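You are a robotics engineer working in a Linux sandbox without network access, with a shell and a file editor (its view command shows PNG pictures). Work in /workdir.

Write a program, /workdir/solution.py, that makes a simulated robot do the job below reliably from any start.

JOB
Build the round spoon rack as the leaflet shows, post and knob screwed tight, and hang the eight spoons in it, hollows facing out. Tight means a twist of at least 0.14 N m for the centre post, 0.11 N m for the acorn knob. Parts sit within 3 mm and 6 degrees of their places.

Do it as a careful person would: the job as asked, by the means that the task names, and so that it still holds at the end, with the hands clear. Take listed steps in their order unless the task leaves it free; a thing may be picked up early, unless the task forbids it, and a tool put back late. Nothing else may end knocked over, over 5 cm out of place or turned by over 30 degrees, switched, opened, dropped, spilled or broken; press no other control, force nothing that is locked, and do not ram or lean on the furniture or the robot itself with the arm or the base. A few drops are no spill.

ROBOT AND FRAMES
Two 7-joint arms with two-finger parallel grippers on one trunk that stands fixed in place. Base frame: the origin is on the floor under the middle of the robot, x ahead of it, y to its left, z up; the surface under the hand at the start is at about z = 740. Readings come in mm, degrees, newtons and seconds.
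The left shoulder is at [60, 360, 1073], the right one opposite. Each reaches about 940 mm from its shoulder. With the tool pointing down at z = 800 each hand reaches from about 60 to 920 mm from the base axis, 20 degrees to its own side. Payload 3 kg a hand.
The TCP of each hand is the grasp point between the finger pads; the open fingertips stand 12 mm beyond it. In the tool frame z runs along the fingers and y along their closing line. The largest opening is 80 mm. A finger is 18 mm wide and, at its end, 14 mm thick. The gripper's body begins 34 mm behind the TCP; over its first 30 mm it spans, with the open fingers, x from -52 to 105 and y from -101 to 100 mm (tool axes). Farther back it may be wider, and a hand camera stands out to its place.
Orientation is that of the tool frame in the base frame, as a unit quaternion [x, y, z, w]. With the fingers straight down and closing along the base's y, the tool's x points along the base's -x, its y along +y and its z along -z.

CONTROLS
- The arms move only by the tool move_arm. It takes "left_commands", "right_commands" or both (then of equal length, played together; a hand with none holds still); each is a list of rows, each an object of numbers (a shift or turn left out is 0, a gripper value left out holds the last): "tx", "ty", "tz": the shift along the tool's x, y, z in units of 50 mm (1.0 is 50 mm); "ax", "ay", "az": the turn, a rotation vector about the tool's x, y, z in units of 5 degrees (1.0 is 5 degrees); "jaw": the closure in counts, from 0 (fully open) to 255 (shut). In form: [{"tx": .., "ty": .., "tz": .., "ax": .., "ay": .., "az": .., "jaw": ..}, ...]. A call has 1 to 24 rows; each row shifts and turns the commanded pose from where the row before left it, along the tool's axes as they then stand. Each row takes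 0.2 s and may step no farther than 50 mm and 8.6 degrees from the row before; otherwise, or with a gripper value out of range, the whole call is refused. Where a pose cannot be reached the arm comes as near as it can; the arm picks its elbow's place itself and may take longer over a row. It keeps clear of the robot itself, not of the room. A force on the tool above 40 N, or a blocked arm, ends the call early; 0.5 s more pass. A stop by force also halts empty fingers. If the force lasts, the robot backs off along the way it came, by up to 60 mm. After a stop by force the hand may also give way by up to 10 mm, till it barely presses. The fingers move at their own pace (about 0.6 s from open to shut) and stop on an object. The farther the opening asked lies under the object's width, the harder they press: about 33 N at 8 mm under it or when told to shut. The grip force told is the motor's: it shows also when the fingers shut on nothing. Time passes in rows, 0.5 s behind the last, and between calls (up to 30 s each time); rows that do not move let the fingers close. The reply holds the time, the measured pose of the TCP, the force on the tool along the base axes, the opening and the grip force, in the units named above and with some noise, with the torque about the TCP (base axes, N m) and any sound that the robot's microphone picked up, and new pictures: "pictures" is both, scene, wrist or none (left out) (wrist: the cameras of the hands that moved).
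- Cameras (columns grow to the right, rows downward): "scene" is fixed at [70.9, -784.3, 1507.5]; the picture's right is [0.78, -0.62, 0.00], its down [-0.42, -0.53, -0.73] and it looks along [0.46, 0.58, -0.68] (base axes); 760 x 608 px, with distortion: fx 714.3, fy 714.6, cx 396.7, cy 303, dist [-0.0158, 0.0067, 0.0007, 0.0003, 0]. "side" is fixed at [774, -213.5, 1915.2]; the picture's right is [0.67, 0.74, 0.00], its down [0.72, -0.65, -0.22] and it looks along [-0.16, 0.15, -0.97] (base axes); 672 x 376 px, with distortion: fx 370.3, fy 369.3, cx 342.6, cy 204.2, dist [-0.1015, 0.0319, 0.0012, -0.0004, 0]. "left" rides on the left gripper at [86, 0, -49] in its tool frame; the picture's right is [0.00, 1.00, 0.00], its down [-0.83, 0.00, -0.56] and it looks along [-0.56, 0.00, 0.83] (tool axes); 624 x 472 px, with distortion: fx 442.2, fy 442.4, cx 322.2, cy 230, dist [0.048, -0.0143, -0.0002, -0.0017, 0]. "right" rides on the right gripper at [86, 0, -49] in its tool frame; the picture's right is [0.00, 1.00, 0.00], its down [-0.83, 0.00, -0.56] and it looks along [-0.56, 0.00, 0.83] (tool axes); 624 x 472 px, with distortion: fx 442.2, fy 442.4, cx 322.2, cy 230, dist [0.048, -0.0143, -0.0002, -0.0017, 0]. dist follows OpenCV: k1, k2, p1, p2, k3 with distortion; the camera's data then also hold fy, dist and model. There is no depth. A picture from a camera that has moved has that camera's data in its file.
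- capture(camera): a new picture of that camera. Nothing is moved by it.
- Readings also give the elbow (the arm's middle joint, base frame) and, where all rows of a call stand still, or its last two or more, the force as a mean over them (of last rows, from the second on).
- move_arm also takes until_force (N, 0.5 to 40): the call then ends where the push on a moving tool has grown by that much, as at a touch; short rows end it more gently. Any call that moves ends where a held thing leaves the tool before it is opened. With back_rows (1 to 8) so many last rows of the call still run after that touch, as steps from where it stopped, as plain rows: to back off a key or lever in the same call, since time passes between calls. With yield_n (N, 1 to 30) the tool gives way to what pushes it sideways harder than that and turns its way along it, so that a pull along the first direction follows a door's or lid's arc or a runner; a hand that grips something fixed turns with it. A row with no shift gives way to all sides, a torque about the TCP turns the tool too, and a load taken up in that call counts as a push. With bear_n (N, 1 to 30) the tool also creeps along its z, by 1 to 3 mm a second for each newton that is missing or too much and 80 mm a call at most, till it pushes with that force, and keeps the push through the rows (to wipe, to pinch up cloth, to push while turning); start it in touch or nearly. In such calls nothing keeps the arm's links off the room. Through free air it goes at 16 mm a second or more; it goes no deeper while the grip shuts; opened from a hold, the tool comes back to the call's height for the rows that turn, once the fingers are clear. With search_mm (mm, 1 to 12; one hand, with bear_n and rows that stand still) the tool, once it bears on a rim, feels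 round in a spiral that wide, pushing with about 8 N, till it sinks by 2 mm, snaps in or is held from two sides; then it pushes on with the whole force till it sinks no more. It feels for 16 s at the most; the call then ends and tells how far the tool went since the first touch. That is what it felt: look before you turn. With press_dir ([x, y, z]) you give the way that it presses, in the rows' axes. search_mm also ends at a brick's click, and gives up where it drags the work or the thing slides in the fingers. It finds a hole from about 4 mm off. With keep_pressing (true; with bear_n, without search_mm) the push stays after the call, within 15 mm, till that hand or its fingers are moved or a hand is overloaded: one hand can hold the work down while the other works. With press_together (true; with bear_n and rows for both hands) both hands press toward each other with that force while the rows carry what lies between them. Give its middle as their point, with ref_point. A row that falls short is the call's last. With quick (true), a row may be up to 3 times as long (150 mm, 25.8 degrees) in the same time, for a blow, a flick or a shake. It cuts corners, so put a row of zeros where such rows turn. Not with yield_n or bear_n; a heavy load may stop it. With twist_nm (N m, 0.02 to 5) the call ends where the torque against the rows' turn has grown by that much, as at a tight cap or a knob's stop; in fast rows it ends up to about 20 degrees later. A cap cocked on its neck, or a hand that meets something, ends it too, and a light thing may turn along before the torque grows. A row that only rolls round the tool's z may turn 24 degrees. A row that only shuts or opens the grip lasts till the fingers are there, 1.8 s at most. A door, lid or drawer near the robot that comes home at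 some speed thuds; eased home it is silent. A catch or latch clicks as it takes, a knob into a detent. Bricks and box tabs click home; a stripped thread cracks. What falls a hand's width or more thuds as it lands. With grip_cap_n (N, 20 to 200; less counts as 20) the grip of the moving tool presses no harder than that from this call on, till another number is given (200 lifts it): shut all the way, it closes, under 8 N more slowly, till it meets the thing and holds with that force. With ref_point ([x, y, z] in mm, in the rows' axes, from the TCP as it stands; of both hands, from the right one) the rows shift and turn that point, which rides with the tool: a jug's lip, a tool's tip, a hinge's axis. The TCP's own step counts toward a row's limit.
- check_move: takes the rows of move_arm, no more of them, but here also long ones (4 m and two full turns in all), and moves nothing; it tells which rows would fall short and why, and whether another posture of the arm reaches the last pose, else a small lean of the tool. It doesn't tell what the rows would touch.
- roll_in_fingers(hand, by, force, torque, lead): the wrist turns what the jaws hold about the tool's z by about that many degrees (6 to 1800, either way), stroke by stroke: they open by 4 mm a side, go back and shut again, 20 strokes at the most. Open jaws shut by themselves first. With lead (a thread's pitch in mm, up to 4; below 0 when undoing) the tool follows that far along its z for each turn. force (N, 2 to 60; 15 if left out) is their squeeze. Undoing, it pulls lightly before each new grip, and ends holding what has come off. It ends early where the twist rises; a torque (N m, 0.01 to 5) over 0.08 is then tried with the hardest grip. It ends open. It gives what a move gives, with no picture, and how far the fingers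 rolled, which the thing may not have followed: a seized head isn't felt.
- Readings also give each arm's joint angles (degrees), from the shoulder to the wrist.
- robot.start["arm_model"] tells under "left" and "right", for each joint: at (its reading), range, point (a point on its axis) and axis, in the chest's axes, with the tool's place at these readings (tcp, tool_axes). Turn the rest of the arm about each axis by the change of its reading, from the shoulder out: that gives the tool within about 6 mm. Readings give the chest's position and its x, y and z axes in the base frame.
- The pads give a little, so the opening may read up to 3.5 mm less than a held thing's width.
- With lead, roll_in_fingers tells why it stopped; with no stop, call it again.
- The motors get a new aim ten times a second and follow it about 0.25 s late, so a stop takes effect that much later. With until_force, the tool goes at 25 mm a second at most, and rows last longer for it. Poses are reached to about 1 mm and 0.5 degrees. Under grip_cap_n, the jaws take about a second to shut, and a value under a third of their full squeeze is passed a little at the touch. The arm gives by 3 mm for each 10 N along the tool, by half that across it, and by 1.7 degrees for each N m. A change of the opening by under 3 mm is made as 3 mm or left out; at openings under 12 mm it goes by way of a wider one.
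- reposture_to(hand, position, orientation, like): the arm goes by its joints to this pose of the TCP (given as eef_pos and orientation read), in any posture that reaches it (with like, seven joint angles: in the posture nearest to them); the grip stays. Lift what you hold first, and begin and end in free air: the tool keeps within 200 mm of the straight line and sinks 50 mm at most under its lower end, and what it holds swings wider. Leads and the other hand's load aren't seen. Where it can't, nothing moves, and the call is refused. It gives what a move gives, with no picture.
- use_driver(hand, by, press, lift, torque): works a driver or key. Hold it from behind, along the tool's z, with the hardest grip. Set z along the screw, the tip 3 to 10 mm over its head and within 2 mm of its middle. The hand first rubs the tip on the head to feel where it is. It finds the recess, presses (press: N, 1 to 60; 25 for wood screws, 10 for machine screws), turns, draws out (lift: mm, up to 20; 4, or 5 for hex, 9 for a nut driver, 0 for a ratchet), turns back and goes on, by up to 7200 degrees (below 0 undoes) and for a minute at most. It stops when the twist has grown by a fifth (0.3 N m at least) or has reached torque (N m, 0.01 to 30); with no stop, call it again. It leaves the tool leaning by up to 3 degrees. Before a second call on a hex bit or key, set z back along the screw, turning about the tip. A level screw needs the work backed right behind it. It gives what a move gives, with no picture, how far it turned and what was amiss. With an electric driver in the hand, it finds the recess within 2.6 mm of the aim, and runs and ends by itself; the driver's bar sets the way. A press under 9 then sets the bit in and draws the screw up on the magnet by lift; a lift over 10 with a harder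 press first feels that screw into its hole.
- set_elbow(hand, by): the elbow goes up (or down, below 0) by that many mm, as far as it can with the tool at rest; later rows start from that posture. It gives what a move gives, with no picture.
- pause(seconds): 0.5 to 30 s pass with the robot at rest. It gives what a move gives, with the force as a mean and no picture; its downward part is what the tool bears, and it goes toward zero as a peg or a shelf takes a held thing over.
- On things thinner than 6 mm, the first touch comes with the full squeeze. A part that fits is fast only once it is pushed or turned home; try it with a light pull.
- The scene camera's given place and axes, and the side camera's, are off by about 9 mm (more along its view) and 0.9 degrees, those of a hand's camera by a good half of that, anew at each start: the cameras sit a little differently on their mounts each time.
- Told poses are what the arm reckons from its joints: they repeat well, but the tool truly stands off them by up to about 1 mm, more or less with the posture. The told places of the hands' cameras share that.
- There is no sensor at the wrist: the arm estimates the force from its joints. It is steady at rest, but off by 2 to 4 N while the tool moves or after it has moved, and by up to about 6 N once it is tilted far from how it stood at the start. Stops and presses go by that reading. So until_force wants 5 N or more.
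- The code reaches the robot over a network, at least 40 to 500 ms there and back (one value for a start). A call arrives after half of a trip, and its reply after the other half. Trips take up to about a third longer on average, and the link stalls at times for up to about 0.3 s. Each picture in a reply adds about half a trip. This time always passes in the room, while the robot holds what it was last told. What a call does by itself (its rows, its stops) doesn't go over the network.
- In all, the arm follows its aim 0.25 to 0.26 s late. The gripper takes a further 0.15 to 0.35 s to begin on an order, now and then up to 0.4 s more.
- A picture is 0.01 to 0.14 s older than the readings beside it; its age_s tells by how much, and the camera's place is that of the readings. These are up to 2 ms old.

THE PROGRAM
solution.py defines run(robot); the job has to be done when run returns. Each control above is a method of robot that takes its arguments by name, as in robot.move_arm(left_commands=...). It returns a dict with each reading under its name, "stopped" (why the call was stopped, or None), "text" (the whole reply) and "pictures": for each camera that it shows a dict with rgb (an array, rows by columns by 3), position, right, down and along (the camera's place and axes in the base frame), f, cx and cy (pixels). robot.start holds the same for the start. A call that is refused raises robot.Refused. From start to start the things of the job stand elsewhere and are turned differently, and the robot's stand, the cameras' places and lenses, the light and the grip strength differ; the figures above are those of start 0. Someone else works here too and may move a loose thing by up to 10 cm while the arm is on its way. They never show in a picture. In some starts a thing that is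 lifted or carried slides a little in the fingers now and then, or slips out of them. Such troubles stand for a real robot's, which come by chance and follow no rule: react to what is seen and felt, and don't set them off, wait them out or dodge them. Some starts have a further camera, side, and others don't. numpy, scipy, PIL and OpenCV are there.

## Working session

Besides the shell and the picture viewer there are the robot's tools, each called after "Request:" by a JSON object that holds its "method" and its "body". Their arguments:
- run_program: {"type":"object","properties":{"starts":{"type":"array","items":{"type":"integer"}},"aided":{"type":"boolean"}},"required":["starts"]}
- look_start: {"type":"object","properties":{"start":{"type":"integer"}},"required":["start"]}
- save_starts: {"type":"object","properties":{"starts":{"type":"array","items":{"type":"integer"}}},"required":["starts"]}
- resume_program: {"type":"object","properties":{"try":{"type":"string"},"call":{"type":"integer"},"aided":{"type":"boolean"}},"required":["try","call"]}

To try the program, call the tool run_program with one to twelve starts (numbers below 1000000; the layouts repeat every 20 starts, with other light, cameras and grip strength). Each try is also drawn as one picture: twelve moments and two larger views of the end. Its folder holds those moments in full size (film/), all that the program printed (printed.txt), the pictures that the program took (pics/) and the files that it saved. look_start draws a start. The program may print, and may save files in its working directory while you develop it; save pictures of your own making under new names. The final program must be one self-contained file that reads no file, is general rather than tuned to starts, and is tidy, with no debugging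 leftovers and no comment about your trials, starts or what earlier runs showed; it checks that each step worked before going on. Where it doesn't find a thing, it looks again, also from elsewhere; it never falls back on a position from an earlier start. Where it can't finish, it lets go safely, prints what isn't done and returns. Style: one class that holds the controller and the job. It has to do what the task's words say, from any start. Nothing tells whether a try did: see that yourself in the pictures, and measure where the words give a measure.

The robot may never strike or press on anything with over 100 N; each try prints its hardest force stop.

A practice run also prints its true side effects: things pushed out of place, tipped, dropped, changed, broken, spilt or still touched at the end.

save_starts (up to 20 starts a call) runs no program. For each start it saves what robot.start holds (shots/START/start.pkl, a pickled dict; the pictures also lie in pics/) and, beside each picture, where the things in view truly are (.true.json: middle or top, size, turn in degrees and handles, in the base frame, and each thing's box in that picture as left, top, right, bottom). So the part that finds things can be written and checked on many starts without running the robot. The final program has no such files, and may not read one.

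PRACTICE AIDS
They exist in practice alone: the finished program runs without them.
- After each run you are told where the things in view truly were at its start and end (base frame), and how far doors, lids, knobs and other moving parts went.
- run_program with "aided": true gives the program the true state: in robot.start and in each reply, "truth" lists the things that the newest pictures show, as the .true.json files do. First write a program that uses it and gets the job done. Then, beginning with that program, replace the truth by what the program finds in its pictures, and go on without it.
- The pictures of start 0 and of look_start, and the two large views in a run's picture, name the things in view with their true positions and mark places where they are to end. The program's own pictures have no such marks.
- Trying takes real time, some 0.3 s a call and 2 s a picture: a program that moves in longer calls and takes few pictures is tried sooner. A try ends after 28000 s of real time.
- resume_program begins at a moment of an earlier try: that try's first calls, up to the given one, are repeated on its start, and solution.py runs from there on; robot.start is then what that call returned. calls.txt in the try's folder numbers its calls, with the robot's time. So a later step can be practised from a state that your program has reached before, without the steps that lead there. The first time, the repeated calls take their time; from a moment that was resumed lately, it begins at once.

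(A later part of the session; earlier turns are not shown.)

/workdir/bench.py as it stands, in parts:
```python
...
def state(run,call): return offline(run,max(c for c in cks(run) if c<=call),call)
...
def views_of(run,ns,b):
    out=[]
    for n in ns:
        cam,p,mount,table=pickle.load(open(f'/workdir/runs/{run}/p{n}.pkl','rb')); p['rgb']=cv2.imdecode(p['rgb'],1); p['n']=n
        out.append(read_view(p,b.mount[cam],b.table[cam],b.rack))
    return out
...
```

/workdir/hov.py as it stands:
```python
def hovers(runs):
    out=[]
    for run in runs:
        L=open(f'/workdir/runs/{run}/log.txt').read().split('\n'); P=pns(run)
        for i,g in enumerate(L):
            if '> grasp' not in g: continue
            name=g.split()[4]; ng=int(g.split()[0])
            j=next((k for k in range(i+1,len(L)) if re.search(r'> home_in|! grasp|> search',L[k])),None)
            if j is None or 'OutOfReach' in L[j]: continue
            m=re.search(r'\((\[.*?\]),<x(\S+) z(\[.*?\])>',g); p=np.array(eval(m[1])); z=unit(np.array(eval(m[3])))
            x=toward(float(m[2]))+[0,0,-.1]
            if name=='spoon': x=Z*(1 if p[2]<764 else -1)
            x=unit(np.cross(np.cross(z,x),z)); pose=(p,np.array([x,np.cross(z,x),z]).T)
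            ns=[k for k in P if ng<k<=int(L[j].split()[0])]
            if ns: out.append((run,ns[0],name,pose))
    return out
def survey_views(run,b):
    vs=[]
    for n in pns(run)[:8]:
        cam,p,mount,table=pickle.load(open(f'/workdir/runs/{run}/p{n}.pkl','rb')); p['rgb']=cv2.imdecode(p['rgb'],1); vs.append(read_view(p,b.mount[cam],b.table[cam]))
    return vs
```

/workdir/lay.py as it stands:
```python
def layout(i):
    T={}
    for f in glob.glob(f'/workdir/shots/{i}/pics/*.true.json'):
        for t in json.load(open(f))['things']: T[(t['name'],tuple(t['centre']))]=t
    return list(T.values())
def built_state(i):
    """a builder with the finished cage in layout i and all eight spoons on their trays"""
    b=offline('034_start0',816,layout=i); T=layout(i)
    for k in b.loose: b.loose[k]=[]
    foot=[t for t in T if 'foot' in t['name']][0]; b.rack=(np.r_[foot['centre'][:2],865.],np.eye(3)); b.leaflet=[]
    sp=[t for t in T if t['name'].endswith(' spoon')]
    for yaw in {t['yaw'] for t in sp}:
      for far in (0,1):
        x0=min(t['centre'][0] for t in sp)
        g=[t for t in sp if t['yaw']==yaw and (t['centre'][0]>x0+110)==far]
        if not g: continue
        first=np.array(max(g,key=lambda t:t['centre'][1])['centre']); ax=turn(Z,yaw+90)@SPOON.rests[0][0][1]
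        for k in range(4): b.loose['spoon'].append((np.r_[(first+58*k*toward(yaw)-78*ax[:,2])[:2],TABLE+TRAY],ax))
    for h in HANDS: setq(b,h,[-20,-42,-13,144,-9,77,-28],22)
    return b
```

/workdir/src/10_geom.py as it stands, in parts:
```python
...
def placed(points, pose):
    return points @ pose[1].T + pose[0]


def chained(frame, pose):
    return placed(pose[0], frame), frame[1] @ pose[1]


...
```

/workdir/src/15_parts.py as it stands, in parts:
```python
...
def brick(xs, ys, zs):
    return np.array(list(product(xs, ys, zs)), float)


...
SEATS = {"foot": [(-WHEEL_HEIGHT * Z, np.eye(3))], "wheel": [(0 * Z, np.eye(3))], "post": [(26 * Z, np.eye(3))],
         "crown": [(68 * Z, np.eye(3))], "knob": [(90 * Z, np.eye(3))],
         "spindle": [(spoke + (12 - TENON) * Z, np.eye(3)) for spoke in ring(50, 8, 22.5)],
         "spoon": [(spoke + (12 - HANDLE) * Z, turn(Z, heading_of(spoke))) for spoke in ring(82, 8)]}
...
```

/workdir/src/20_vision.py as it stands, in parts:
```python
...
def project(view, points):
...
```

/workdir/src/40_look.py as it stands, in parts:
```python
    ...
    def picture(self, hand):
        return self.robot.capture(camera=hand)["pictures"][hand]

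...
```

Request:
{"method": "run_program", "body": {"starts": [146,147,148,149,150,151,152,153,154,155,156,157]}}

```text
start 146: the program ran to its end; ended at 2331 s after 1449 calls; force stops 0; side effects: none; picture: runs/052_start146/film.png
truly, at the start (base frame, mm): spoon rack foot middle [554.0, -174.0, 819.0], turned 5.0 degrees; large spoon wheel middle [642.0, -373.0, 753.0], turned -87.0 degrees; small crown wheel middle [472.0, -562.0, 751.0], turned -87.0 degrees; boxwood spindle middle [371.0, -187.0, 784.0], turned -91.0 degrees; boxwood spindle middle [371.0, -228.0, 784.0], turned -91.0 degrees; boxwood spindle middle [370.0, -270.0, 784.0], turned -91.0 degrees; boxwood spindle middle [369.0, -312.0, 784.0], turned -91.0 degrees; boxwood spindle middle [415.0, -187.0, 784.0], turned -91.0 degrees; boxwood spindle middle [415.0, -229.0, 784.0], turned -91.0 degrees; boxwood spindle middle [414.0, -271.0, 784.0], turned -91.0 degrees; boxwood spindle middle [413.0, -313.0, 784.0], turned -91.0 degrees; boxwood spoon middle [464.0, 276.0, 756.0], turned -92.0 degrees; boxwood spoon middle [463.0, 218.0, 756.0], turned -92.0 degrees; boxwood spoon middle [461.0, 160.0, 756.0], turned -92.0 degrees; boxwood spoon middle [460.0, 102.0, 756.0], turned -92.0 degrees; boxwood spoon middle [650.0, 262.0, 756.0], turned -95.0 degrees
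truly, at the end (base frame, mm): spoon rack foot middle [550.0, -161.0, 819.0], turned 85.0 degrees; large spoon wheel middle [550.0, -161.0, 878.0], turned 17.0 degrees; small crown wheel middle [550.0, -162.0, 944.0], turned 107.0 degrees; boxwood spindle middle [582.0, -200.0, 905.0], turned 19.0 degrees; boxwood spindle middle [600.0, -166.0, 905.0], turned 101.0 degrees; boxwood spindle middle [589.0, -129.0, 905.0], turned 155.0 degrees; boxwood spindle middle [555.0, -112.0, 905.0], turned -159.0 degrees; boxwood spindle middle [518.0, -123.0, 905.0], turned 178.0 degrees; boxwood spindle middle [500.0, -157.0, 905.0], turned -116.0 degrees; boxwood spindle middle [511.0, -193.0, 905.0], turned -104.0 degrees; boxwood spindle middle [545.0, -211.0, 905.0], turned -12.0 degrees; boxwood spoon middle [513.0, -232.0, 863.0], turned -28.0 degrees; boxwood spoon middle [574.0, -238.0, 863.0], turned 17.0 degrees; boxwood spoon middle [588.0, -91.0, 863.0], turned 152.0 degrees; boxwood spoon middle [480.0, -124.0, 863.0], turned -118.0 degrees; boxwood spoon middle [620.0, -199.0, 863.0], turned 62.0 degrees
Trouble: the left hand missed the knob.
Trouble: the left hand missed the knob.
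Trouble: the knob is not where it was.
Trouble: no spoon is to be seen.
Trouble: no spoon is to be seen.
Trouble: no spoon is to be seen.
Trouble: no spoon is to be seen.
Trouble: no spoon is to be seen.
Trouble: no spoon is to be seen.
Trouble: no spoon is to be seen.
Trouble: no spoon is to be seen.
Trouble: no spoon is to be seen.
Trouble: no spoon is to be seen.
Trouble: no spoon is to be seen.
Trouble: no spoon is to be seen.
Not done: hang the spoons; turn the rack back.

start 147: the program ran to its end; ended at 2380 s after 1488 calls; force stops 0; side effects: none; picture: runs/052_start147/film.png
truly, at the start (base frame, mm): spoon rack foot middle [554.0, 41.0, 819.0], turned 16.0 degrees; large spoon wheel middle [658.0, -277.0, 753.0], turned 6.0 degrees; small crown wheel middle [449.0, -402.0, 751.0], turned 92.0 degrees; boxwood spindle middle [428.0, -133.0, 784.0], turned -87.0 degrees; boxwood spindle middle [430.0, -175.0, 784.0], turned -87.0 degrees; boxwood spindle middle [432.0, -217.0, 784.0], turned -87.0 degrees; boxwood spindle middle [435.0, -259.0, 784.0], turned -87.0 degrees; boxwood spindle middle [472.0, -131.0, 784.0], turned -87.0 degrees; boxwood spindle middle [474.0, -173.0, 784.0], turned -87.0 degrees; boxwood spindle middle [476.0, -214.0, 784.0], turned -87.0 degrees; boxwood spindle middle [479.0, -256.0, 784.0], turned -87.0 degrees; boxwood spoon middle [390.0, 379.0, 756.0], turned -87.0 degrees; boxwood spoon middle [393.0, 321.0, 756.0], turned -87.0 degrees; boxwood spoon middle [396.0, 263.0, 756.0], turned -87.0 degrees; boxwood spoon middle [399.0, 205.0, 756.0], turned -87.0 degrees; boxwood spoon middle [567.0, 368.0, 756.0], turned -87.0 degrees
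truly, at the end (base frame, mm): spoon rack foot middle [553.0, 45.0, 819.0], turned 104.0 degrees; large spoon wheel middle [553.0, 46.0, 878.0], turned 121.0 degrees; small crown wheel middle [552.0, 45.0, 944.0], turned -60.0 degrees; boxwood spindle middle [545.0, 95.0, 905.0], turned 173.0 degrees; boxwood spindle middle [582.0, 86.0, 905.0], turned 167.0 degrees; boxwood spindle middle [602.0, 53.0, 905.0], turned 117.0 degrees; boxwood spindle middle [593.0, 16.0, 905.0], turned 79.0 degrees; boxwood spindle middle [560.0, -4.0, 905.0], turned -54.0 degrees; boxwood spindle middle [523.0, 5.0, 905.0], turned -53.0 degrees; boxwood spindle middle [503.0, 38.0, 905.0], turned -96.0 degrees; boxwood spindle middle [512.0, 75.0, 905.0], turned -100.0 degrees; boxwood spoon middle [630.0, 26.0, 863.0], turned 75.0 degrees; boxwood spoon middle [572.0, 124.0, 863.0], turned 166.0 degrees; boxwood spoon middle [475.0, 65.0, 863.0], turned -104.0 degrees; boxwood spoon middle [533.0, -32.0, 863.0], turned -14.0 degrees; boxwood spoon middle [622.0, 87.0, 863.0], turned 121.0 degrees
Trouble: no spoon is to be seen.
Trouble: no spoon is to be seen.
Trouble: no spoon is to be seen.
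Trouble: no spoon is to be seen.
Trouble: no spoon is to be seen.
Trouble: no spoon is to be seen.
Trouble: no spoon is to be seen.
Trouble: no spoon is to be seen.
Trouble: no spoon is to be seen.
Trouble: no spoon is to be seen.
Trouble: no spoon is to be seen.
Trouble: no spoon is to be seen.
Not done: hang the spoons; turn the rack back.

start 148: the program ran to its end; ended at 2648 s after 1528 calls; force stops 0; side effects: none; picture: runs/052_start148/film.png
truly, at the start (base frame, mm): spoon rack foot middle [622.0, -39.0, 819.0], turned -109.0 degrees; large spoon wheel middle [609.0, -308.0, 753.0], turned -89.0 degrees; small crown wheel middle [467.0, -556.0, 751.0], turned -28.0 degrees; boxwood spindle middle [404.0, -218.0, 784.0], turned -88.0 degrees; boxwood spindle middle [406.0, -260.0, 784.0], turned -88.0 degrees; boxwood spindle middle [407.0, -302.0, 784.0], turned -88.0 degrees; boxwood spindle middle [408.0, -344.0, 784.0], turned -88.0 degrees; boxwood spindle middle [448.0, -216.0, 784.0], turned -88.0 degrees; boxwood spindle middle [450.0, -258.0, 784.0], turned -88.0 degrees; boxwood spindle middle [451.0, -300.0, 784.0], turned -88.0 degrees; boxwood spindle middle [452.0, -342.0, 784.0], turned -88.0 degrees; boxwood spoon middle [435.0, 267.0, 756.0], turned -82.0 degrees; boxwood spoon middle [443.0, 210.0, 756.0], turned -82.0 degrees; boxwood spoon middle [452.0, 152.0, 756.0], turned -82.0 degrees; boxwood spoon middle [460.0, 95.0, 756.0], turned -82.0 degrees; boxwood spoon middle [703.0, 292.0, 756.0], turned -105.0 degrees
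truly, at the end (base frame, mm): spoon rack foot middle [632.0, -16.0, 819.0], turned 13.0 degrees; large spoon wheel middle [632.0, -17.0, 878.0], turned 61.0 degrees; small crown wheel middle [632.0, -17.0, 944.0], turned -120.0 degrees; boxwood spindle middle [601.0, 22.0, 905.0], turned -160.0 degrees; boxwood spindle middle [638.0, 32.0, 905.0], turned -165.0 degrees; boxwood spindle middle [671.0, 13.0, 905.0], turned 149.0 degrees; boxwood spindle middle [682.0, -23.0, 905.0], turned 107.0 degrees; boxwood spindle middle [663.0, -57.0, 905.0], turned -25.0 degrees; boxwood spindle middle [626.0, -67.0, 905.0], turned -18.0 degrees; boxwood spindle middle [592.0, -48.0, 905.0], turned -67.0 degrees; boxwood spindle middle [582.0, -11.0, 905.0], turned -84.0 degrees; boxwood spoon middle [562.0, 22.0, 863.0], turned -116.0 degrees; boxwood spoon middle [592.0, -87.0, 863.0], turned -29.0 degrees; boxwood spoon middle [654.0, -94.0, 863.0], turned 10.0 degrees; boxwood spoon middle [702.0, -56.0, 863.0], turned 61.0 degrees; boxwood spoon middle [672.0, 52.0, 863.0], turned 151.0 degrees
Trouble: the wheel is not where it was.
Trouble: no spoon is to be seen.
Trouble: no spoon is to be seen.
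Trouble: no spoon is to be seen.
Trouble: no spoon is to be seen.
Trouble: no spoon is to be seen.
Trouble: no spoon is to be seen.
Trouble: no spoon is to be seen.
Trouble: no spoon is to be seen.
Trouble: no spoon is to be seen.
Trouble: no spoon is to be seen.
Trouble: no spoon is to be seen.
Trouble: no spoon is to be seen.
Not done: hang the spoons; turn the rack back.

start 149: the program ran to its end; ended at 2454 s after 1532 calls; force stops 0; side effects: none; picture: runs/052_start149/film.png
truly, at the start (base frame, mm): spoon rack foot middle [565.0, -205.0, 819.0], turned -170.0 degrees; large spoon wheel middle [570.0, -456.0, 753.0], turned -85.0 degrees; small crown wheel middle [380.0, -566.0, 751.0], turned -86.0 degrees; boxwood spindle middle [352.0, -329.0, 784.0], turned -80.0 degrees; boxwood spindle middle [359.0, -370.0, 784.0], turned -80.0 degrees; boxwood spindle middle [367.0, -412.0, 784.0], turned -80.0 degrees; boxwood spindle middle [374.0, -453.0, 784.0], turned -80.0 degrees; boxwood spindle middle [396.0, -321.0, 784.0], turned -80.0 degrees; boxwood spindle middle [403.0, -363.0, 784.0], turned -80.0 degrees; boxwood spindle middle [410.0, -404.0, 784.0], turned -80.0 degrees; boxwood spindle middle [417.0, -446.0, 784.0], turned -80.0 degrees; boxwood spoon middle [413.0, 228.0, 756.0], turned -96.0 degrees; boxwood spoon middle [407.0, 170.0, 756.0], turned -96.0 degrees; boxwood spoon middle [401.0, 112.0, 756.0], turned -96.0 degrees; boxwood spoon middle [394.0, 55.0, 756.0], turned -96.0 degrees; boxwood spoon middle [618.0, 180.0, 756.0], turned -97.0 degrees
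truly, at the end (base frame, mm): spoon rack foot middle [565.0, -207.0, 819.0], turned 19.0 degrees; large spoon wheel middle [565.0, -208.0, 878.0], turned 139.0 degrees; small crown wheel middle [565.0, -208.0, 944.0], turned -132.0 degrees; boxwood spindle middle [520.0, -230.0, 905.0], turned 165.0 degrees; boxwood spindle middle [517.0, -192.0, 905.0], turned -124.0 degrees; boxwood spindle middle [543.0, -163.0, 905.0], turned -153.0 degrees; boxwood spindle middle [581.0, -161.0, 905.0], turned 159.0 degrees; boxwood spindle middle [610.0, -186.0, 905.0], turned 128.0 degrees; boxwood spindle middle [612.0, -224.0, 905.0], turned 26.0 degrees; boxwood spindle middle [587.0, -253.0, 905.0], turned 11.0 degrees; boxwood spindle middle [549.0, -255.0, 905.0], turned 14.0 degrees; boxwood spoon middle [645.0, -203.0, 863.0], turned 94.0 degrees; boxwood spoon middle [560.0, -128.0, 863.0], turned -176.0 degrees; boxwood spoon middle [512.0, -268.0, 863.0], turned -41.0 degrees; boxwood spoon middle [570.0, -288.0, 863.0], turned 3.0 degrees; boxwood spoon middle [617.0, -148.0, 863.0], turned 139.0 degrees
Trouble: a spindle is missing from the wheel.
Trouble: the spindle met the table sooner than it should.
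Trouble: no spoon is to be seen.
Trouble: no spoon is to be seen.
Trouble: no spoon is to be seen.
Trouble: no spoon is to be seen.
Trouble: no spoon is to be seen.
Trouble: no spoon is to be seen.
Trouble: no spoon is to be seen.
Trouble: no spoon is to be seen.
Trouble: no spoon is to be seen.
Trouble: no spoon is to be seen.
Trouble: no spoon is to be seen.
Trouble: no spoon is to be seen.
Not done: hang the spoons; turn the rack back.

start 150: the program ran to its end; ended at 2595 s after 1566 calls; force stops 1, the hardest at 40 N; side effects: none; picture: runs/052_start150/film.png
truly, at the start (base frame, mm): spoon rack foot middle [616.0, -17.0, 819.0], turned -25.0 degrees; large spoon wheel middle [596.0, -239.0, 753.0], turned -167.0 degrees; small crown wheel middle [462.0, -543.0, 751.0], turned 151.0 degrees; boxwood spindle middle [370.0, -240.0, 784.0], turned -89.0 degrees; boxwood spindle middle [371.0, -282.0, 784.0], turned -89.0 degrees; boxwood spindle middle [372.0, -324.0, 784.0], turned -89.0 degrees; boxwood spindle middle [372.0, -366.0, 784.0], turned -89.0 degrees; boxwood spindle middle [414.0, -239.0, 784.0], turned -89.0 degrees; boxwood spindle middle [415.0, -281.0, 784.0], turned -89.0 degrees; boxwood spindle middle [416.0, -323.0, 784.0], turned -89.0 degrees; boxwood spindle middle [416.0, -365.0, 784.0], turned -89.0 degrees; boxwood spoon middle [441.0, 344.0, 756.0], turned -83.0 degrees; boxwood spoon middle [448.0, 286.0, 756.0], turned -83.0 degrees; boxwood spoon middle [456.0, 229.0, 756.0], turned -83.0 degrees; boxwood spoon middle [463.0, 171.0, 756.0], turned -83.0 degrees; boxwood spoon middle [647.0, 293.0, 756.0], turned -93.0 degrees
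truly, at the end (base frame, mm): spoon rack foot middle [620.0, -17.0, 819.0], turned 120.0 degrees; large spoon wheel middle [620.0, -16.0, 878.0], turned 4.0 degrees; small crown wheel middle [620.0, -17.0, 944.0], turned 49.0 degrees; boxwood spindle middle [572.0, -1.0, 905.0], turned -86.0 degrees; boxwood spindle middle [598.0, 28.0, 905.0], turned 144.0 degrees; boxwood spindle middle [636.0, 31.0, 905.0], turned -178.0 degrees; boxwood spindle middle [665.0, 6.0, 905.0], turned 140.0 degrees; boxwood spindle middle [667.0, -33.0, 905.0], turned 6.0 degrees; boxwood spindle middle [642.0, -61.0, 905.0], turned -5.0 degrees; boxwood spindle middle [604.0, -64.0, 905.0], turned -33.0 degrees; boxwood spindle middle [575.0, -39.0, 905.0], turned -43.0 degrees; boxwood spoon middle [559.0, 37.0, 863.0], turned -131.0 degrees; boxwood spoon middle [567.0, -77.0, 863.0], turned -40.0 degrees; boxwood spoon middle [680.0, -69.0, 863.0], turned 49.0 degrees; boxwood spoon middle [626.0, -96.0, 863.0], turned 4.0 degrees; boxwood spoon middle [615.0, 63.0, 863.0], turned -176.0 degrees
Trouble: the post slipped out of the left hand.
Trouble: the post slipped out of the left hand.
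Trouble: no spoon is to be seen.
Trouble: no spoon is to be seen.
Trouble: no spoon is to be seen.
Trouble: no spoon is to be seen.
Trouble: no spoon is to be seen.
Trouble: no spoon is to be seen.
Trouble: no spoon is to be seen.
Trouble: no spoon is to be seen.
Trouble: no spoon is to be seen.
Trouble: no spoon is to be seen.
Trouble: no spoon is to be seen.
Trouble: no spoon is to be seen.
Not done: hang the spoons; turn the rack back.

start 151: the program ran to its end; ended at 2683 s after 1636 calls; force stops 0; side effects: none; picture: runs/052_start151/film.png
truly, at the start (base frame, mm): spoon rack foot middle [676.0, -11.0, 819.0], turned 88.0 degrees; large spoon wheel middle [656.0, -269.0, 753.0], turned -80.0 degrees; small crown wheel middle [605.0, -562.0, 751.0], turned 82.0 degrees; boxwood spindle middle [430.0, -198.0, 784.0], turned -94.0 degrees; boxwood spindle middle [427.0, -240.0, 784.0], turned -94.0 degrees; boxwood spindle middle [424.0, -281.0, 784.0], turned -94.0 degrees; boxwood spindle middle [421.0, -323.0, 784.0], turned -94.0 degrees; boxwood spindle middle [473.0, -201.0, 784.0], turned -94.0 degrees; boxwood spindle middle [471.0, -243.0, 784.0], turned -94.0 degrees; boxwood spindle middle [468.0, -284.0, 784.0], turned -94.0 degrees; boxwood spindle middle [465.0, -326.0, 784.0], turned -94.0 degrees; boxwood spoon middle [480.0, 324.0, 756.0], turned -89.0 degrees; boxwood spoon middle [481.0, 266.0, 756.0], turned -89.0 degrees; boxwood spoon middle [482.0, 208.0, 756.0], turned -89.0 degrees; boxwood spoon middle [483.0, 150.0, 756.0], turned -89.0 degrees; boxwood spoon middle [657.0, 342.0, 756.0], turned -88.0 degrees
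truly, at the end (base frame, mm): spoon rack foot middle [678.0, -6.0, 819.0], turned -106.0 degrees; large spoon wheel middle [678.0, -6.0, 878.0], turned 96.0 degrees; small crown wheel middle [679.0, -6.0, 944.0], turned -39.0 degrees; boxwood spindle middle [703.0, -50.0, 905.0], turned -16.0 degrees; boxwood spindle middle [727.0, -20.0, 905.0], turned 92.0 degrees; boxwood spindle middle [693.0, 42.0, 905.0], turned 134.0 degrees; boxwood spindle middle [722.0, 18.0, 905.0], turned 106.0 degrees; boxwood spindle middle [635.0, -30.0, 905.0], turned -43.0 degrees; boxwood spindle middle [655.0, 38.0, 905.0], turned -136.0 degrees; boxwood spindle middle [631.0, 8.0, 905.0], turned -133.0 degrees; boxwood spindle middle [664.0, -54.0, 905.0], turned -41.0 degrees; boxwood spoon middle [670.0, 74.0, 863.0], turned -170.0 degrees; boxwood spoon middle [599.0, -14.0, 863.0], turned -83.0 degrees; boxwood spoon middle [687.0, -85.0, 863.0], turned 7.0 degrees; boxwood spoon middle [741.0, -56.0, 863.0], turned 51.0 degrees; boxwood spoon middle [729.0, 56.0, 863.0], turned 141.0 degrees
Trouble: the left hand missed the knob.
Trouble: the knob is not where it was.
Trouble: the spindle slipped out of the right hand.
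Trouble: the spindle slipped out of the right hand.
Trouble: no spoon is to be seen.
Trouble: no spoon is to be seen.
Trouble: no spoon is to be seen.
Trouble: no spoon is to be seen.
Trouble: no spoon is to be seen.
Trouble: no spoon is to be seen.
Trouble: no spoon is to be seen.
Trouble: no spoon is to be seen.
Trouble: no spoon is to be seen.
Trouble: no spoon is to be seen.
Trouble: no spoon is to be seen.
Trouble: no spoon is to be seen.
Not done: hang the spoons; turn the rack back.

start 152: the program ran to its end; ended at 2905 s after 1463 calls; force stops 0; side effects: none; picture: runs/052_start152/film.png
truly, at the start (base frame, mm): spoon rack foot middle [620.0, 41.0, 819.0], turned -33.0 degrees; large spoon wheel middle [608.0, -206.0, 753.0], turned -103.0 degrees; small crown wheel middle [448.0, -431.0, 751.0], turned 129.0 degrees; boxwood spindle middle [372.0, -130.0, 784.0], turned -93.0 degrees; boxwood spindle middle [370.0, -172.0, 784.0], turned -93.0 degrees; boxwood spindle middle [368.0, -214.0, 784.0], turned -93.0 degrees; boxwood spindle middle [366.0, -256.0, 784.0], turned -93.0 degrees; boxwood spindle middle [416.0, -132.0, 784.0], turned -93.0 degrees; boxwood spindle middle [414.0, -174.0, 784.0], turned -93.0 degrees; boxwood spindle middle [412.0, -216.0, 784.0], turned -93.0 degrees; boxwood spindle middle [410.0, -258.0, 784.0], turned -93.0 degrees; boxwood spoon middle [429.0, 433.0, 756.0], turned -86.0 degrees; boxwood spoon middle [432.0, 376.0, 756.0], turned -86.0 degrees; boxwood spoon middle [436.0, 318.0, 756.0], turned -86.0 degrees; boxwood spoon middle [440.0, 260.0, 756.0], turned -86.0 degrees; boxwood spoon middle [632.0, 406.0, 756.0], turned -86.0 degrees
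truly, at the end (base frame, mm): spoon rack foot middle [618.0, 43.0, 819.0], turned 88.0 degrees; large spoon wheel middle [617.0, 44.0, 878.0], turned 16.0 degrees; small crown wheel middle [617.0, 43.0, 944.0], turned 16.0 degrees; boxwood spindle middle [667.0, 38.0, 905.0], turned 129.0 degrees; boxwood spindle middle [656.0, 75.0, 905.0], turned 103.0 degrees; boxwood spindle middle [622.0, 93.0, 905.0], turned -169.0 degrees; boxwood spindle middle [585.0, 82.0, 905.0], turned -117.0 degrees; boxwood spindle middle [567.0, 49.0, 905.0], turned -75.0 degrees; boxwood spindle middle [578.0, 12.0, 905.0], turned -49.0 degrees; boxwood spindle middle [612.0, -6.0, 905.0], turned -24.0 degrees; boxwood spindle middle [648.0, 4.0, 905.0], turned -30.0 degrees; boxwood spoon middle [594.0, 120.0, 863.0], turned -163.0 degrees; boxwood spoon middle [547.0, 81.0, 863.0], turned -119.0 degrees; boxwood spoon middle [578.0, -27.0, 863.0], turned -28.0 degrees; boxwood spoon middle [687.0, 5.0, 863.0], turned 62.0 degrees; boxwood spoon middle [655.0, 114.0, 863.0], turned 151.0 degrees
Trouble: no spoon is to be seen.
Trouble: no spoon is to be seen.
Trouble: no spoon is to be seen.
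Trouble: no spoon is to be seen.
Trouble: no spoon is to be seen.
Trouble: no spoon is to be seen.
Trouble: no spoon is to be seen.
Trouble: no spoon is to be seen.
Trouble: no spoon is to be seen.
Trouble: no spoon is to be seen.
Trouble: no spoon is to be seen.
Trouble: no spoon is to be seen.
Not done: hang the spoons; turn the rack back.

start 153: the program ran to its end; ended at 3403 s after 1903 calls; force stops 0; side effects: none; picture: runs/052_start153/film.png
truly, at the start (base frame, mm): spoon rack foot middle [591.0, 3.0, 819.0], turned -61.0 degrees; large spoon wheel middle [642.0, -222.0, 753.0], turned -98.0 degrees; small crown wheel middle [551.0, -446.0, 751.0], turned -169.0 degrees; boxwood spindle middle [411.0, -112.0, 784.0], turned -99.0 degrees; boxwood spindle middle [404.0, -153.0, 784.0], turned -99.0 degrees; boxwood spindle middle [398.0, -195.0, 784.0], turned -99.0 degrees; boxwood spindle middle [391.0, -236.0, 784.0], turned -99.0 degrees; boxwood spindle middle [454.0, -118.0, 784.0], turned -99.0 degrees; boxwood spindle middle [448.0, -160.0, 784.0], turned -99.0 degrees; boxwood spindle middle [441.0, -201.0, 784.0], turned -99.0 degrees; boxwood spindle middle [435.0, -243.0, 784.0], turned -99.0 degrees; boxwood spoon middle [459.0, 439.0, 756.0], turned -89.0 degrees; boxwood spoon middle [460.0, 381.0, 756.0], turned -89.0 degrees; boxwood spoon middle [461.0, 323.0, 756.0], turned -89.0 degrees; boxwood spoon middle [462.0, 265.0, 756.0], turned -89.0 degrees; boxwood spoon middle [646.0, 403.0, 756.0], turned -91.0 degrees
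truly, at the end (base frame, mm): spoon rack foot middle [574.0, 2.0, 819.0], turned -14.0 degrees; large spoon wheel middle [574.0, 2.0, 878.0], turned -74.0 degrees; small crown wheel middle [574.0, 2.0, 944.0], turned -29.0 degrees; boxwood spindle middle [569.0, -48.0, 905.0], turned 5.0 degrees; boxwood spindle middle [605.0, -37.0, 905.0], turned 5.0 degrees; boxwood spindle middle [624.0, -3.0, 905.0], turned 98.0 degrees; boxwood spindle middle [613.0, 33.0, 905.0], turned 98.0 degrees; boxwood spindle middle [580.0, 52.0, 905.0], turned 142.0 degrees; boxwood spindle middle [543.0, 41.0, 905.0], turned -172.0 degrees; boxwood spindle middle [525.0, 8.0, 905.0], turned -158.0 degrees; boxwood spindle middle [535.0, -29.0, 905.0], turned -40.0 degrees; boxwood spoon middle [645.0, -38.0, 863.0], turned 61.0 degrees; boxwood spoon middle [597.0, -76.0, 863.0], turned 15.0 degrees; boxwood spoon middle [536.0, -69.0, 863.0], turned -30.0 degrees; boxwood spoon middle [505.0, 40.0, 863.0], turned -118.0 degrees; boxwood spoon middle [613.0, 72.0, 863.0], turned 151.0 degrees
Trouble: the right hand missed the spoon.
Trouble: the spoon slipped out of the right hand.
Trouble: the spoon does not go into its place.
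Trouble: the right hand missed the spoon.
Trouble: the spoon does not go down into its slot.
Trouble: the spoon slipped out of the right hand.
Trouble: no hand can get at the spoon.
Trouble: no hand can get at the spoon.
Trouble: no hand can get at the spoon.
Trouble: no hand can get at the spoon.
Trouble: no hand can get at the spoon.
Trouble: no hand can get at the spoon.
Trouble: no hand can get at the spoon.
Trouble: no hand can get at the spoon.
Trouble: no hand can get at the spoon.
Not done: hang the spoons; turn the rack back.

start 154: the program ran to its end; ended at 2438 s after 1533 calls; force stops 0; side effects: none; picture: runs/052_start154/film.png
truly, at the start (base frame, mm): spoon rack foot middle [622.0, -95.0, 819.0], turned -7.0 degrees; large spoon wheel middle [657.0, -296.0, 753.0], turned -80.0 degrees; small crown wheel middle [516.0, -606.0, 751.0], turned -50.0 degrees; boxwood spindle middle [433.0, -231.0, 784.0], turned -90.0 degrees; boxwood spindle middle [434.0, -273.0, 784.0], turned -90.0 degrees; boxwood spindle middle [434.0, -315.0, 784.0], turned -90.0 degrees; boxwood spindle middle [434.0, -357.0, 784.0], turned -90.0 degrees; boxwood spindle middle [477.0, -231.0, 784.0], turned -90.0 degrees; boxwood spindle middle [478.0, -273.0, 784.0], turned -90.0 degrees; boxwood spindle middle [478.0, -315.0, 784.0], turned -90.0 degrees; boxwood spindle middle [478.0, -357.0, 784.0], turned -90.0 degrees; boxwood spoon middle [501.0, 289.0, 756.0], turned -94.0 degrees; boxwood spoon middle [497.0, 231.0, 756.0], turned -94.0 degrees; boxwood spoon middle [493.0, 173.0, 756.0], turned -94.0 degrees; boxwood spoon middle [490.0, 115.0, 756.0], turned -94.0 degrees; boxwood spoon middle [691.0, 239.0, 756.0], turned -91.0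 degrees
truly, at the end (base frame, mm): spoon rack foot middle [623.0, -93.0, 819.0], turned -174.0 degrees; large spoon wheel middle [622.0, -94.0, 878.0], turned 140.0 degrees; small crown wheel middle [623.0, -94.0, 944.0], turned -86.0 degrees; boxwood spindle middle [600.0, -49.0, 905.0], turned -138.0 degrees; boxwood spindle middle [638.0, -46.0, 905.0], turned 159.0 degrees; boxwood spindle middle [575.0, -78.0, 905.0], turned -90.0 degrees; boxwood spindle middle [578.0, -116.0, 905.0], turned -43.0 degrees; boxwood spindle middle [645.0, -138.0, 905.0], turned 9.0 degrees; boxwood spindle middle [670.0, -109.0, 905.0], turned 40.0 degrees; boxwood spindle middle [667.0, -71.0, 905.0], turned 51.0 degrees; boxwood spindle middle [607.0, -141.0, 905.0], turned 2.0 degrees; boxwood spoon middle [616.0, -14.0, 863.0], turned -176.0 degrees; boxwood spoon middle [543.0, -100.0, 863.0], turned -85.0 degrees; boxwood spoon middle [629.0, -173.0, 863.0], turned 5.0 degrees; boxwood spoon middle [702.0, -87.0, 863.0], turned 95.0 degrees; boxwood spoon middle [562.0, -42.0, 863.0], turned -131.0 degrees
Trouble: no spoon is to be seen.
Trouble: no spoon is to be seen.
Trouble: no spoon is to be seen.
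Trouble: no spoon is to be seen.
Trouble: no spoon is to be seen.
Trouble: no spoon is to be seen.
Trouble: no spoon is to be seen.
Trouble: no spoon is to be seen.
Trouble: no spoon is to be seen.
Trouble: no spoon is to be seen.
Trouble: no spoon is to be seen.
Trouble: no spoon is to be seen.
Not done: hang the spoons; turn the rack back.

start 155: the program ran to its end; ended at 1967 s after 1251 calls; force stops 0; side effects: rack spoon5 is still touched; picture: runs/052_start155/film.png
truly, at the start (base frame, mm): spoon rack foot middle [595.0, -178.0, 819.0], turned -171.0 degrees; large spoon wheel middle [613.0, -401.0, 753.0], turned -93.0 degrees; small crown wheel middle [548.0, -601.0, 751.0], turned -156.0 degrees; boxwood spindle middle [422.0, -283.0, 784.0], turned -100.0 degrees; boxwood spindle middle [414.0, -324.0, 784.0], turned -100.0 degrees; boxwood spindle middle [406.0, -366.0, 784.0], turned -100.0 degrees; boxwood spindle middle [399.0, -407.0, 784.0], turned -100.0 degrees; boxwood spindle middle [465.0, -291.0, 784.0], turned -100.0 degrees; boxwood spindle middle [457.0, -332.0, 784.0], turned -100.0 degrees; boxwood spindle middle [450.0, -374.0, 784.0], turned -100.0 degrees; boxwood spindle middle [442.0, -415.0, 784.0], turned -100.0 degrees; boxwood spoon middle [443.0, 244.0, 756.0], turned -86.0 degrees; boxwood spoon middle [447.0, 186.0, 756.0], turned -86.0 degrees; boxwood spoon middle [451.0, 128.0, 756.0], turned -86.0 degrees; boxwood spoon middle [455.0, 70.0, 756.0], turned -86.0 degrees; boxwood spoon middle [701.0, 245.0, 756.0], turned -112.0 degrees
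truly, at the end (base frame, mm): spoon rack foot middle [598.0, -165.0, 819.0], turned 161.0 degrees; large spoon wheel middle [598.0, -165.0, 878.0], turned -89.0 degrees; small crown wheel middle [598.0, -165.0, 944.0], turned -43.0 degrees; boxwood spindle middle [580.0, -212.0, 905.0], turned -11.0 degrees; boxwood spindle middle [618.0, -211.0, 905.0], turned 36.0 degrees; boxwood spindle middle [644.0, -183.0, 905.0], turned 36.0 degrees; boxwood spindle middle [644.0, -144.0, 905.0], turned 83.0 degrees; boxwood spindle middle [616.0, -118.0, 905.0], turned 126.0 degrees; boxwood spindle middle [577.0, -120.0, 905.0], turned 156.0 degrees; boxwood spindle middle [551.0, -147.0, 905.0], turned 165.0 degrees; boxwood spindle middle [552.0, -185.0, 905.0], turned -103.0 degrees; boxwood spoon middle [517.0, -167.0, 863.0], turned -89.0 degrees; boxwood spoon middle [656.0, -220.0, 863.0], turned 47.0 degrees; boxwood spoon middle [654.0, -107.0, 863.0], turned 137.0 degrees; boxwood spoon middle [540.0, -110.0, 863.0], turned -134.0 degrees; boxwood spoon middle [280.0, -562.0, 1148.0], turned -88.0 degrees
Trouble: the spoon slipped out of the right hand.
Trouble: the spoon does not go down into its slot.
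Trouble: the spoon does not go down into its slot.
Trouble: the right hand finds no way to [ 379. -108.  775.].
Trouble: the spoon does not go down into its slot.
Trouble: the spoon does not go down into its slot.
Trouble: the spoon does not go down into its slot.
Trouble: the right hand finds no way to [ 379. -108.  775.].
Trouble: the spoon does not go down into its slot.
Trouble: the spoon does not go down into its slot.
Trouble: the spoon does not go down into its slot.
Trouble: the right hand finds no way to [ 379. -108.  775.].
Trouble: the spoon does not go down into its slot.
Trouble: the spoon does not go down into its slot.
Trouble: the spoon does not go down into its slot.
Trouble: the right hand finds no way to [ 379. -108.  775.].
Trouble: the right hand finds no way to [ 379. -108.  775.].
Not done: hang the spoons; turn the rack back.

start 156: the program ran to its end; ended at 2716 s after 1505 calls; force stops 0; side effects: none; picture: runs/052_start156/film.png
truly, at the start (base frame, mm): spoon rack foot middle [559.0, -119.0, 819.0], turned 158.0 degrees; large spoon wheel middle [555.0, -365.0, 753.0], turned -99.0 degrees; small crown wheel middle [385.0, -637.0, 751.0], turned -14.0 degrees; boxwood spindle middle [329.0, -301.0, 784.0], turned -79.0 degrees; boxwood spindle middle [336.0, -342.0, 784.0], turned -79.0 degrees; boxwood spindle middle [344.0, -383.0, 784.0], turned -79.0 degrees; boxwood spindle middle [352.0, -425.0, 784.0], turned -79.0 degrees; boxwood spindle middle [372.0, -293.0, 784.0], turned -79.0 degrees; boxwood spindle middle [380.0, -334.0, 784.0], turned -79.0 degrees; boxwood spindle middle [388.0, -375.0, 784.0], turned -79.0 degrees; boxwood spindle middle [396.0, -416.0, 784.0], turned -79.0 degrees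; boxwood spoon middle [406.0, 240.0, 756.0], turned -93.0 degrees; boxwood spoon middle [403.0, 182.0, 756.0], turned -93.0 degrees; boxwood spoon middle [400.0, 124.0, 756.0], turned -93.0 degrees; boxwood spoon middle [397.0, 66.0, 756.0], turned -93.0 degrees; boxwood spoon middle [596.0, 222.0, 756.0], turned -95.0 degrees
truly, at the end (base frame, mm): spoon rack foot middle [557.0, -112.0, 819.0], turned -1.0 degrees; large spoon wheel middle [556.0, -112.0, 878.0], turned 105.0 degrees; small crown wheel middle [557.0, -112.0, 944.0], turned -76.0 degrees; boxwood spindle middle [516.0, -142.0, 905.0], turned 172.0 degrees; boxwood spindle middle [507.0, -105.0, 905.0], turned 7.0 degrees; boxwood spindle middle [527.0, -72.0, 905.0], turned 14.0 degrees; boxwood spindle middle [564.0, -62.0, 905.0], turned -111.0 degrees; boxwood spindle middle [597.0, -82.0, 905.0], turned 157.0 degrees; boxwood spindle middle [606.0, -119.0, 905.0], turned 23.0 degrees; boxwood spindle middle [587.0, -152.0, 905.0], turned -20.0 degrees; boxwood spindle middle [550.0, -162.0, 905.0], turned 28.0 degrees; boxwood spoon middle [597.0, -42.0, 863.0], turned 149.0 degrees; boxwood spoon middle [487.0, -72.0, 863.0], turned -120.0 degrees; boxwood spoon middle [515.0, -181.0, 863.0], turned -25.0 degrees; boxwood spoon middle [625.0, -152.0, 863.0], turned 60.0 degrees; boxwood spoon middle [536.0, -34.0, 863.0], turned -165.0 degrees
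Trouble: no spoon is to be seen.
Trouble: no spoon is to be seen.
Trouble: no spoon is to be seen.
Trouble: no spoon is to be seen.
Trouble: no spoon is to be seen.
Trouble: no spoon is to be seen.
Trouble: no spoon is to be seen.
Trouble: no spoon is to be seen.
Trouble: no spoon is to be seen.
Trouble: no spoon is to be seen.
Trouble: no spoon is to be seen.
Trouble: no spoon is to be seen.
Not done: hang the spoons; turn the rack back.

start 157: the program ran to its end; ended at 2457 s after 1620 calls; force stops 0; side effects: none; picture: runs/052_start157/film.png
truly, at the start (base frame, mm): spoon rack foot middle [488.0, -76.0, 819.0], turned -55.0 degrees; large spoon wheel middle [508.0, -294.0, 753.0], turned -89.0 degrees; small crown wheel middle [390.0, -575.0, 751.0], turned 147.0 degrees; boxwood spindle middle [281.0, -176.0, 784.0], turned -94.0 degrees; boxwood spindle middle [278.0, -217.0, 784.0], turned -94.0 degrees; boxwood spindle middle [275.0, -259.0, 784.0], turned -94.0 degrees; boxwood spindle middle [272.0, -301.0, 784.0], turned -94.0 degrees; boxwood spindle middle [325.0, -179.0, 784.0], turned -94.0 degrees; boxwood spindle middle [322.0, -221.0, 784.0], turned -94.0 degrees; boxwood spindle middle [319.0, -263.0, 784.0], turned -94.0 degrees; boxwood spindle middle [315.0, -305.0, 784.0], turned -94.0 degrees; boxwood spoon middle [327.0, 311.0, 756.0], turned -86.0 degrees; boxwood spoon middle [331.0, 253.0, 756.0], turned -86.0 degrees; boxwood spoon middle [335.0, 195.0, 756.0], turned -86.0 degrees; boxwood spoon middle [339.0, 137.0, 756.0], turned -86.0 degrees; boxwood spoon middle [528.0, 262.0, 756.0], turned -91.0 degrees
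truly, at the end (base frame, mm): spoon rack foot middle [480.0, -59.0, 819.0], turned 85.0 degrees; large spoon wheel middle [480.0, -58.0, 878.0], turned 76.0 degrees; small crown wheel middle [480.0, -59.0, 944.0], turned 31.0 degrees; boxwood spindle middle [529.0, -51.0, 905.0], turned -45.0 degrees; boxwood spindle middle [509.0, -18.0, 905.0], turned -128.0 degrees; boxwood spindle middle [472.0, -9.0, 905.0], turned 55.0 degrees; boxwood spindle middle [439.0, -29.0, 905.0], turned -11.0 degrees; boxwood spindle middle [430.0, -66.0, 905.0], turned -53.0 degrees; boxwood spindle middle [450.0, -99.0, 905.0], turned -104.0 degrees; boxwood spindle middle [487.0, -108.0, 905.0], turned -137.0 degrees; boxwood spindle middle [520.0, -88.0, 905.0], turned -94.0 degrees; boxwood spoon middle [515.0, -336.0, 745.0], turned -163.0 degrees; boxwood spoon middle [557.0, -78.0, 863.0], turned 76.0 degrees; boxwood spoon middle [451.0, 461.0, 745.0], turned -120.0 degrees; boxwood spoon middle [522.0, -126.0, 863.0], turned 31.0 degrees; boxwood spoon middle [517.0, -255.0, 745.0], turned -155.0 degrees
Trouble: the right hand finds no way to [368.   0. 979.].
Trouble: the spoon does not go into its place.
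Trouble: the spoon does not go down into its slot.
Trouble: the right hand finds no way to [ 390. -335.  767.].
Trouble: the spoon does not go down into its slot.
Trouble: the right hand finds no way to [440. 103. 978.].
Trouble: the spoon does not go down into its slot.
Trouble: the left hand finds no way to [728. 204. 755.].
Trouble: the left hand finds no way to [ 330.  560. 1150.].
Trouble: the spoon does not go into its place.
Trouble: the spoon does not go into its place.
Trouble: the right hand finds no way to [281. -49. 770.].
Trouble: the spoon does not go down into its slot.
Trouble: the spoon does not go down into its slot.
Trouble: the spoon slipped out of the right hand.
Not done: hang the spoons; turn the rack back.
```

```bash
cd /workdir && for s in 146 147 148 149 150 151 152 153 154 155 156 157; do echo == $s; grep -E '^ *[0-9]+ +spoons ' runs/052_start$s/log.txt | head -4; done
```

```text
== 146
 943     spoons 0.03 0.21 0.00 0.00 0.00 0.00 0.06 0.00
1117     spoons 0.07 0.21 0.00 0.28 0.20 0.07 0.10 0.05
1147     spoons 0.06 0.23 0.00 0.25 0.14 0.05 0.09 0.01
1177     spoons 0.05 0.21 0.00 0.34 0.25 0.09 0.04 0.00
== 147
 897     spoons 0.03 0.31 0.38 0.24 0.00 0.00 0.00 0.00
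1123     spoons 0.88 0.21 0.21 0.14 0.01 0.77 0.06 0.07
1153     spoons 0.88 0.24 0.17 0.12 0.02 0.74 0.07 0.12
1183     spoons 0.91 0.22 0.10 0.14 0.02 0.74 0.14 0.13
== 148
 943     spoons 0.00 0.00 0.43 0.43 0.40 0.00 0.00 0.00
1166     spoons 0.38 0.37 0.25 0.20 0.02 0.00 0.34 0.31
1196     spoons 0.37 0.37 0.29 0.22 0.00 0.00 0.42 0.41
1226     spoons 0.37 0.38 0.25 0.20 0.02 0.00 0.34 0.26
== 149
 950     spoons 0.13 0.73 0.08 0.00 0.00 0.00 0.00 0.04
1170     spoons 0.67 0.31 0.36 0.01 0.11 0.56 0.17 0.31
1200     spoons 0.71 0.28 0.44 0.00 0.07 0.59 0.14 0.39
1230     spoons 0.70 0.21 0.30 0.00 0.09 0.67 0.16 0.27
== 150
 985     spoons 0.04 0.14 0.91 0.13 0.00 0.00 0.00 0.00
1204     spoons 0.12 0.62 0.10 0.19 0.06 0.17 0.88 0.07
1234     spoons 0.11 0.65 0.12 0.22 0.11 0.22 0.82 0.10
1264     spoons 0.11 0.61 0.07 0.18 0.10 0.22 0.84 0.07
== 151
1048     spoons 0.01 0.29 0.65 0.21 0.00 0.00 0.00 0.00
1273     spoons 0.28 0.47 0.08 0.10 0.01 0.27 0.62 0.24
1303     spoons 0.28 0.39 0.03 0.05 0.00 0.27 0.68 0.29
1333     spoons 0.27 0.44 0.07 0.10 0.00 0.30 0.75 0.21
== 152
 879     spoons 0.00 0.09 0.11 0.35 0.37 0.00 0.00 0.00
1101     spoons 0.47 0.09 0.17 0.00 0.15 0.10 0.19 0.19
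1131     spoons 0.44 0.05 0.16 0.00 0.22 0.12 0.15 0.20
1161     spoons 0.44 0.05 0.18 0.00 0.18 0.12 0.14 0.23
== 153
 684     spoons 0.00 0.00 0.00 0.00 0.00 0.00 0.00 0.00
 821     spoons 0.00 0.29 0.15 0.00 0.00 0.00 0.00 0.00
1278     spoons 0.76 0.32 0.31 0.00 0.00 0.00 0.04 0.17
1455     spoons 0.66 0.34 0.31 0.00 0.13 0.17 0.00 0.23
== 154
 950     spoons 0.40 0.45 0.18 0.60 0.00 0.00 0.00 0.00
1171     spoons 0.87 0.49 0.17 0.27 0.19 0.91 0.15 0.01
1201     spoons 0.78 0.46 0.21 0.29 0.28 0.93 0.09 0.00
1231     spoons 0.89 0.56 0.23 0.27 0.20 0.91 0.11 0.00
== 155
 847     spoons 0.16 0.69 0.16 0.00 0.00 0.00 0.00 0.00
 986     spoons 0.18 0.73 0.28 0.00 0.80 0.00 0.00 0.07
== 156
 918     spoons 0.15 0.24 0.18 0.00 0.00 0.00 0.00 0.09
1143     spoons 0.27 0.15 0.09 0.07 0.13 0.20 0.20 0.24
1173     spoons 0.33 0.17 0.12 0.06 0.16 0.17 0.20 0.25
1203     spoons 0.28 0.15 0.12 0.06 0.18 0.20 0.22 0.21
== 157
 787     spoons 0.00 0.00 0.26 0.26 0.00 0.00 0.00 0.00
1045     spoons 0.00 0.00 0.25 0.30 0.00 0.00 0.00 0.00
1169     spoons 0.00 0.00 0.27 0.27 0.00 0.00 0.00 0.00
1613     spoons 0.00 0.00 0.30 0.21 0.24 0.00 0.00 0.00
```

```bash
cd /workdir && cat bench.py | head -80; cat lg.sh
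```

```text
exec(open('tools.py').read()); exec(open('off.py').read()); exec(open('hov.py').read()); exec(open('lay.py').read())
RUNS=sorted(os.path.basename(d) for d in glob.glob('runs/03[568]_*'))
def truth(run):
    i=int(run.split('start')[1])%20; T=layout(i)
    return built_state(i).loose['spoon'],[np.r_[t['centre'][:2],746] for t in T if 'spindle' in t['name']]
def stock(run):
    b=offline(run,cks(run)[1]); vs=survey_views(run,b); b.take_stock(vs); return b,vs
def sweeps(run):
    out=[]; cur=None
    ps=pns(run)
    for l in open(f'/workdir/runs/{run}/log.txt'):
        m=re.match(r'\s*(\d+)\s+> take_stock \(view(\d+)',l)
        if m: out.append([p for p in ps if int(m[2])<=p<=int(m[1])][:11])
    return out
def state(run,call): return offline(run,max(c for c in cks(run) if c<=call),call)
def mosaic(run,ns,c=(520,-50),r=(330,700),S=0.7,z=750):
    b=offline(run,cks(run)[-1]); vs=[]; rack=offline(run,max(k for k in cks(run) if k<=ns[0])).rack
    for n in ns:
        cam,p,mount,table=pickle.load(open(f'/workdir/runs/{run}/p{n}.pkl','rb')); p['rgb']=cv2.imdecode(p['rgb'],1)
        v=read_view(p,b.mount[cam],b.table[cam],rack); v.shades={k:np.float32(p['rgb'][:v.colour.shape[0],:,i]) for i,k in enumerate('rgb')}; vs.append(v)
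    m=level_maps(vs,level_grid(c,z,r,1/S))
    im=np.dstack([m[k] for k in 'rgb'])[::-1,::-1]; return np.uint8(255*(im/255)**.7)
def views_of(run,ns,b):
    out=[]
    for n in ns:
        cam,p,mount,table=pickle.load(open(f'/workdir/runs/{run}/p{n}.pkl','rb')); p['rgb']=cv2.imdecode(p['rgb'],1); p['n']=n
        out.append(read_view(p,b.mount[cam],b.table[cam],b.rack))
    return out
def ppose(s):
    m=re.search(r'\((\[.*?\]),<x(\S+) z(\[.*?\])>',s); p=np.array(eval(m[1])); z=unit(np.array(eval(m[3]))); x=toward(float(m[2])); x=unit(np.cross(np.cross(z,x),z)); return p,np.array([x,np.cross(z,x),z]).T
#!/bin/sh
# lg.sh RUN FROM TO [regex]
sed -E "s/ t[0-9.]+ / /; s/\{'until_force': ([0-9.]+)\}/uf\1/; s/, /,/g; s/ +/ /g; s/\. move //" /workdir/runs/$1*/log.txt | awk -v a=$2 -v b=$3 '$1>=a && $1<=b' | grep -E "${4:-.}" | cut -c1-${W:-130}
```

```bash
cd /workdir && cat off.py | head -40; cat > t.py <<'E'
exec(open('bench.py').read())
ims=[]
for run,n in (('052_start146',1117),('052_start150',985),('052_start154',1171),('052_start156',1143)):
    b=state(run,n); v=views_of(run,[n],b)[0]
    im=v.picture['rgb'].copy()
    for seat in SEATS['spoon']:
        for p in project(v,placed(brick((-1,),(-6,0,6),(110,120,130)),chained(b.rack,seat))): cv2.circle(im,tuple(np.int32(p)),1,(0,0,255),-1)
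    ims.append(im)
from PIL import Image
Image.fromarray(np.vstack([np.hstack(ims[:2]),np.hstack(ims[2:])])).save('v/a.png')
E
python3 t.py
```

```text
# offline builder: exec after tools.py
import re,ast
for f in sorted(glob.glob('/workdir/src/[3-9]*.py')): _src=globals().get('_src','')+open(f).read()
def log(*a): pass
exec(_src); del _src
K={s.name:s for s in KINDS}
def offline(run,ck,call=None,layout=None):
    layout=int(run.split('start')[1])%20 if layout is None else layout
    start=pickle.load(open(f'/workdir/shots/{layout}/start.pkl','rb'))
    b=RackBuilder(Record(start=start,Refused=RuntimeError)); b.now=dict(start)
    st=pickle.load(open(f'/workdir/runs/{run}/ck{ck}.pkl','rb'))
    st['built']=[(K[n],p) for n,p in st['built']]
    st['held']={h: v and Record(**{**v,'shape':K[v['shape']]}) for h,v in st['held'].items()}
    vars(b).update(st)
    for l in open(f'/workdir/runs/{run}/log.txt'):
        m=re.match(r'\s*(\d+)\s+\. \w+ ([lr]) (\[.*?\]) F.* w([\d.]+) q(\[.*?\])',l)
        if m and int(m[1])<=(call or ck): setq(b,{'l':LEFT,'r':RIGHT}[m[2]],ast.literal_eval(m[5]),float(m[4]))
    return b
def setq(b,h,q,w=None):
    p,a=tool_poses(b.arm[h],np.array([q],float)); b.now[h+'_joint angles']=list(q); b.now[h+'_eef_pos']=p[0]; b.now[h+'_orientation']=Rotation.from_matrix(a[0]).as_quat(); b.aim[h]=(p[0],a[0])
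    if w is not None: b.now[h+'_width']=w
def seen(run,n):
    cam,p,mount,table=pickle.load(open(f'/workdir/runs/{run}/p{n}.pkl','rb')); p['rgb']=cv2.imdecode(p['rgb'],1)
    return read_view(p,mount,table)
def cks(run): return sorted(int(f.split('/ck')[-1][:-4]) for f in glob.glob(f'/workdir/runs/{run}/ck*.pkl'))
def pns(run): return sorted(int(f.split('/p')[-1][:-4]) for f in glob.glob(f'/workdir/runs/{run}/p[0-9]*.pkl'))
def top(run,b,c,r=260,S=1.0,ns=None):
    vs=[]
    for n in ns or pns(run)[:8]:
        cam,p,mount,table=pickle.load(open(f'/workdir/runs/{run}/p{n}.pkl','rb')); p['rgb']=cv2.imdecode(p['rgb'],1)
        v=read_view(p,b.mount[cam],b.table[cam]); v.shades={k:np.float32(p['rgb'][:v.colour.shape[0],:,i]) for i,k in enumerate('rgb')}; vs.append(v)
    m=level_maps(vs,level_grid(c,750,r,1/S))
    im=np.dstack([m[k] for k in 'rgb'])[::-1,::-1]; return np.uint8(255*(im/255)**.7)
```

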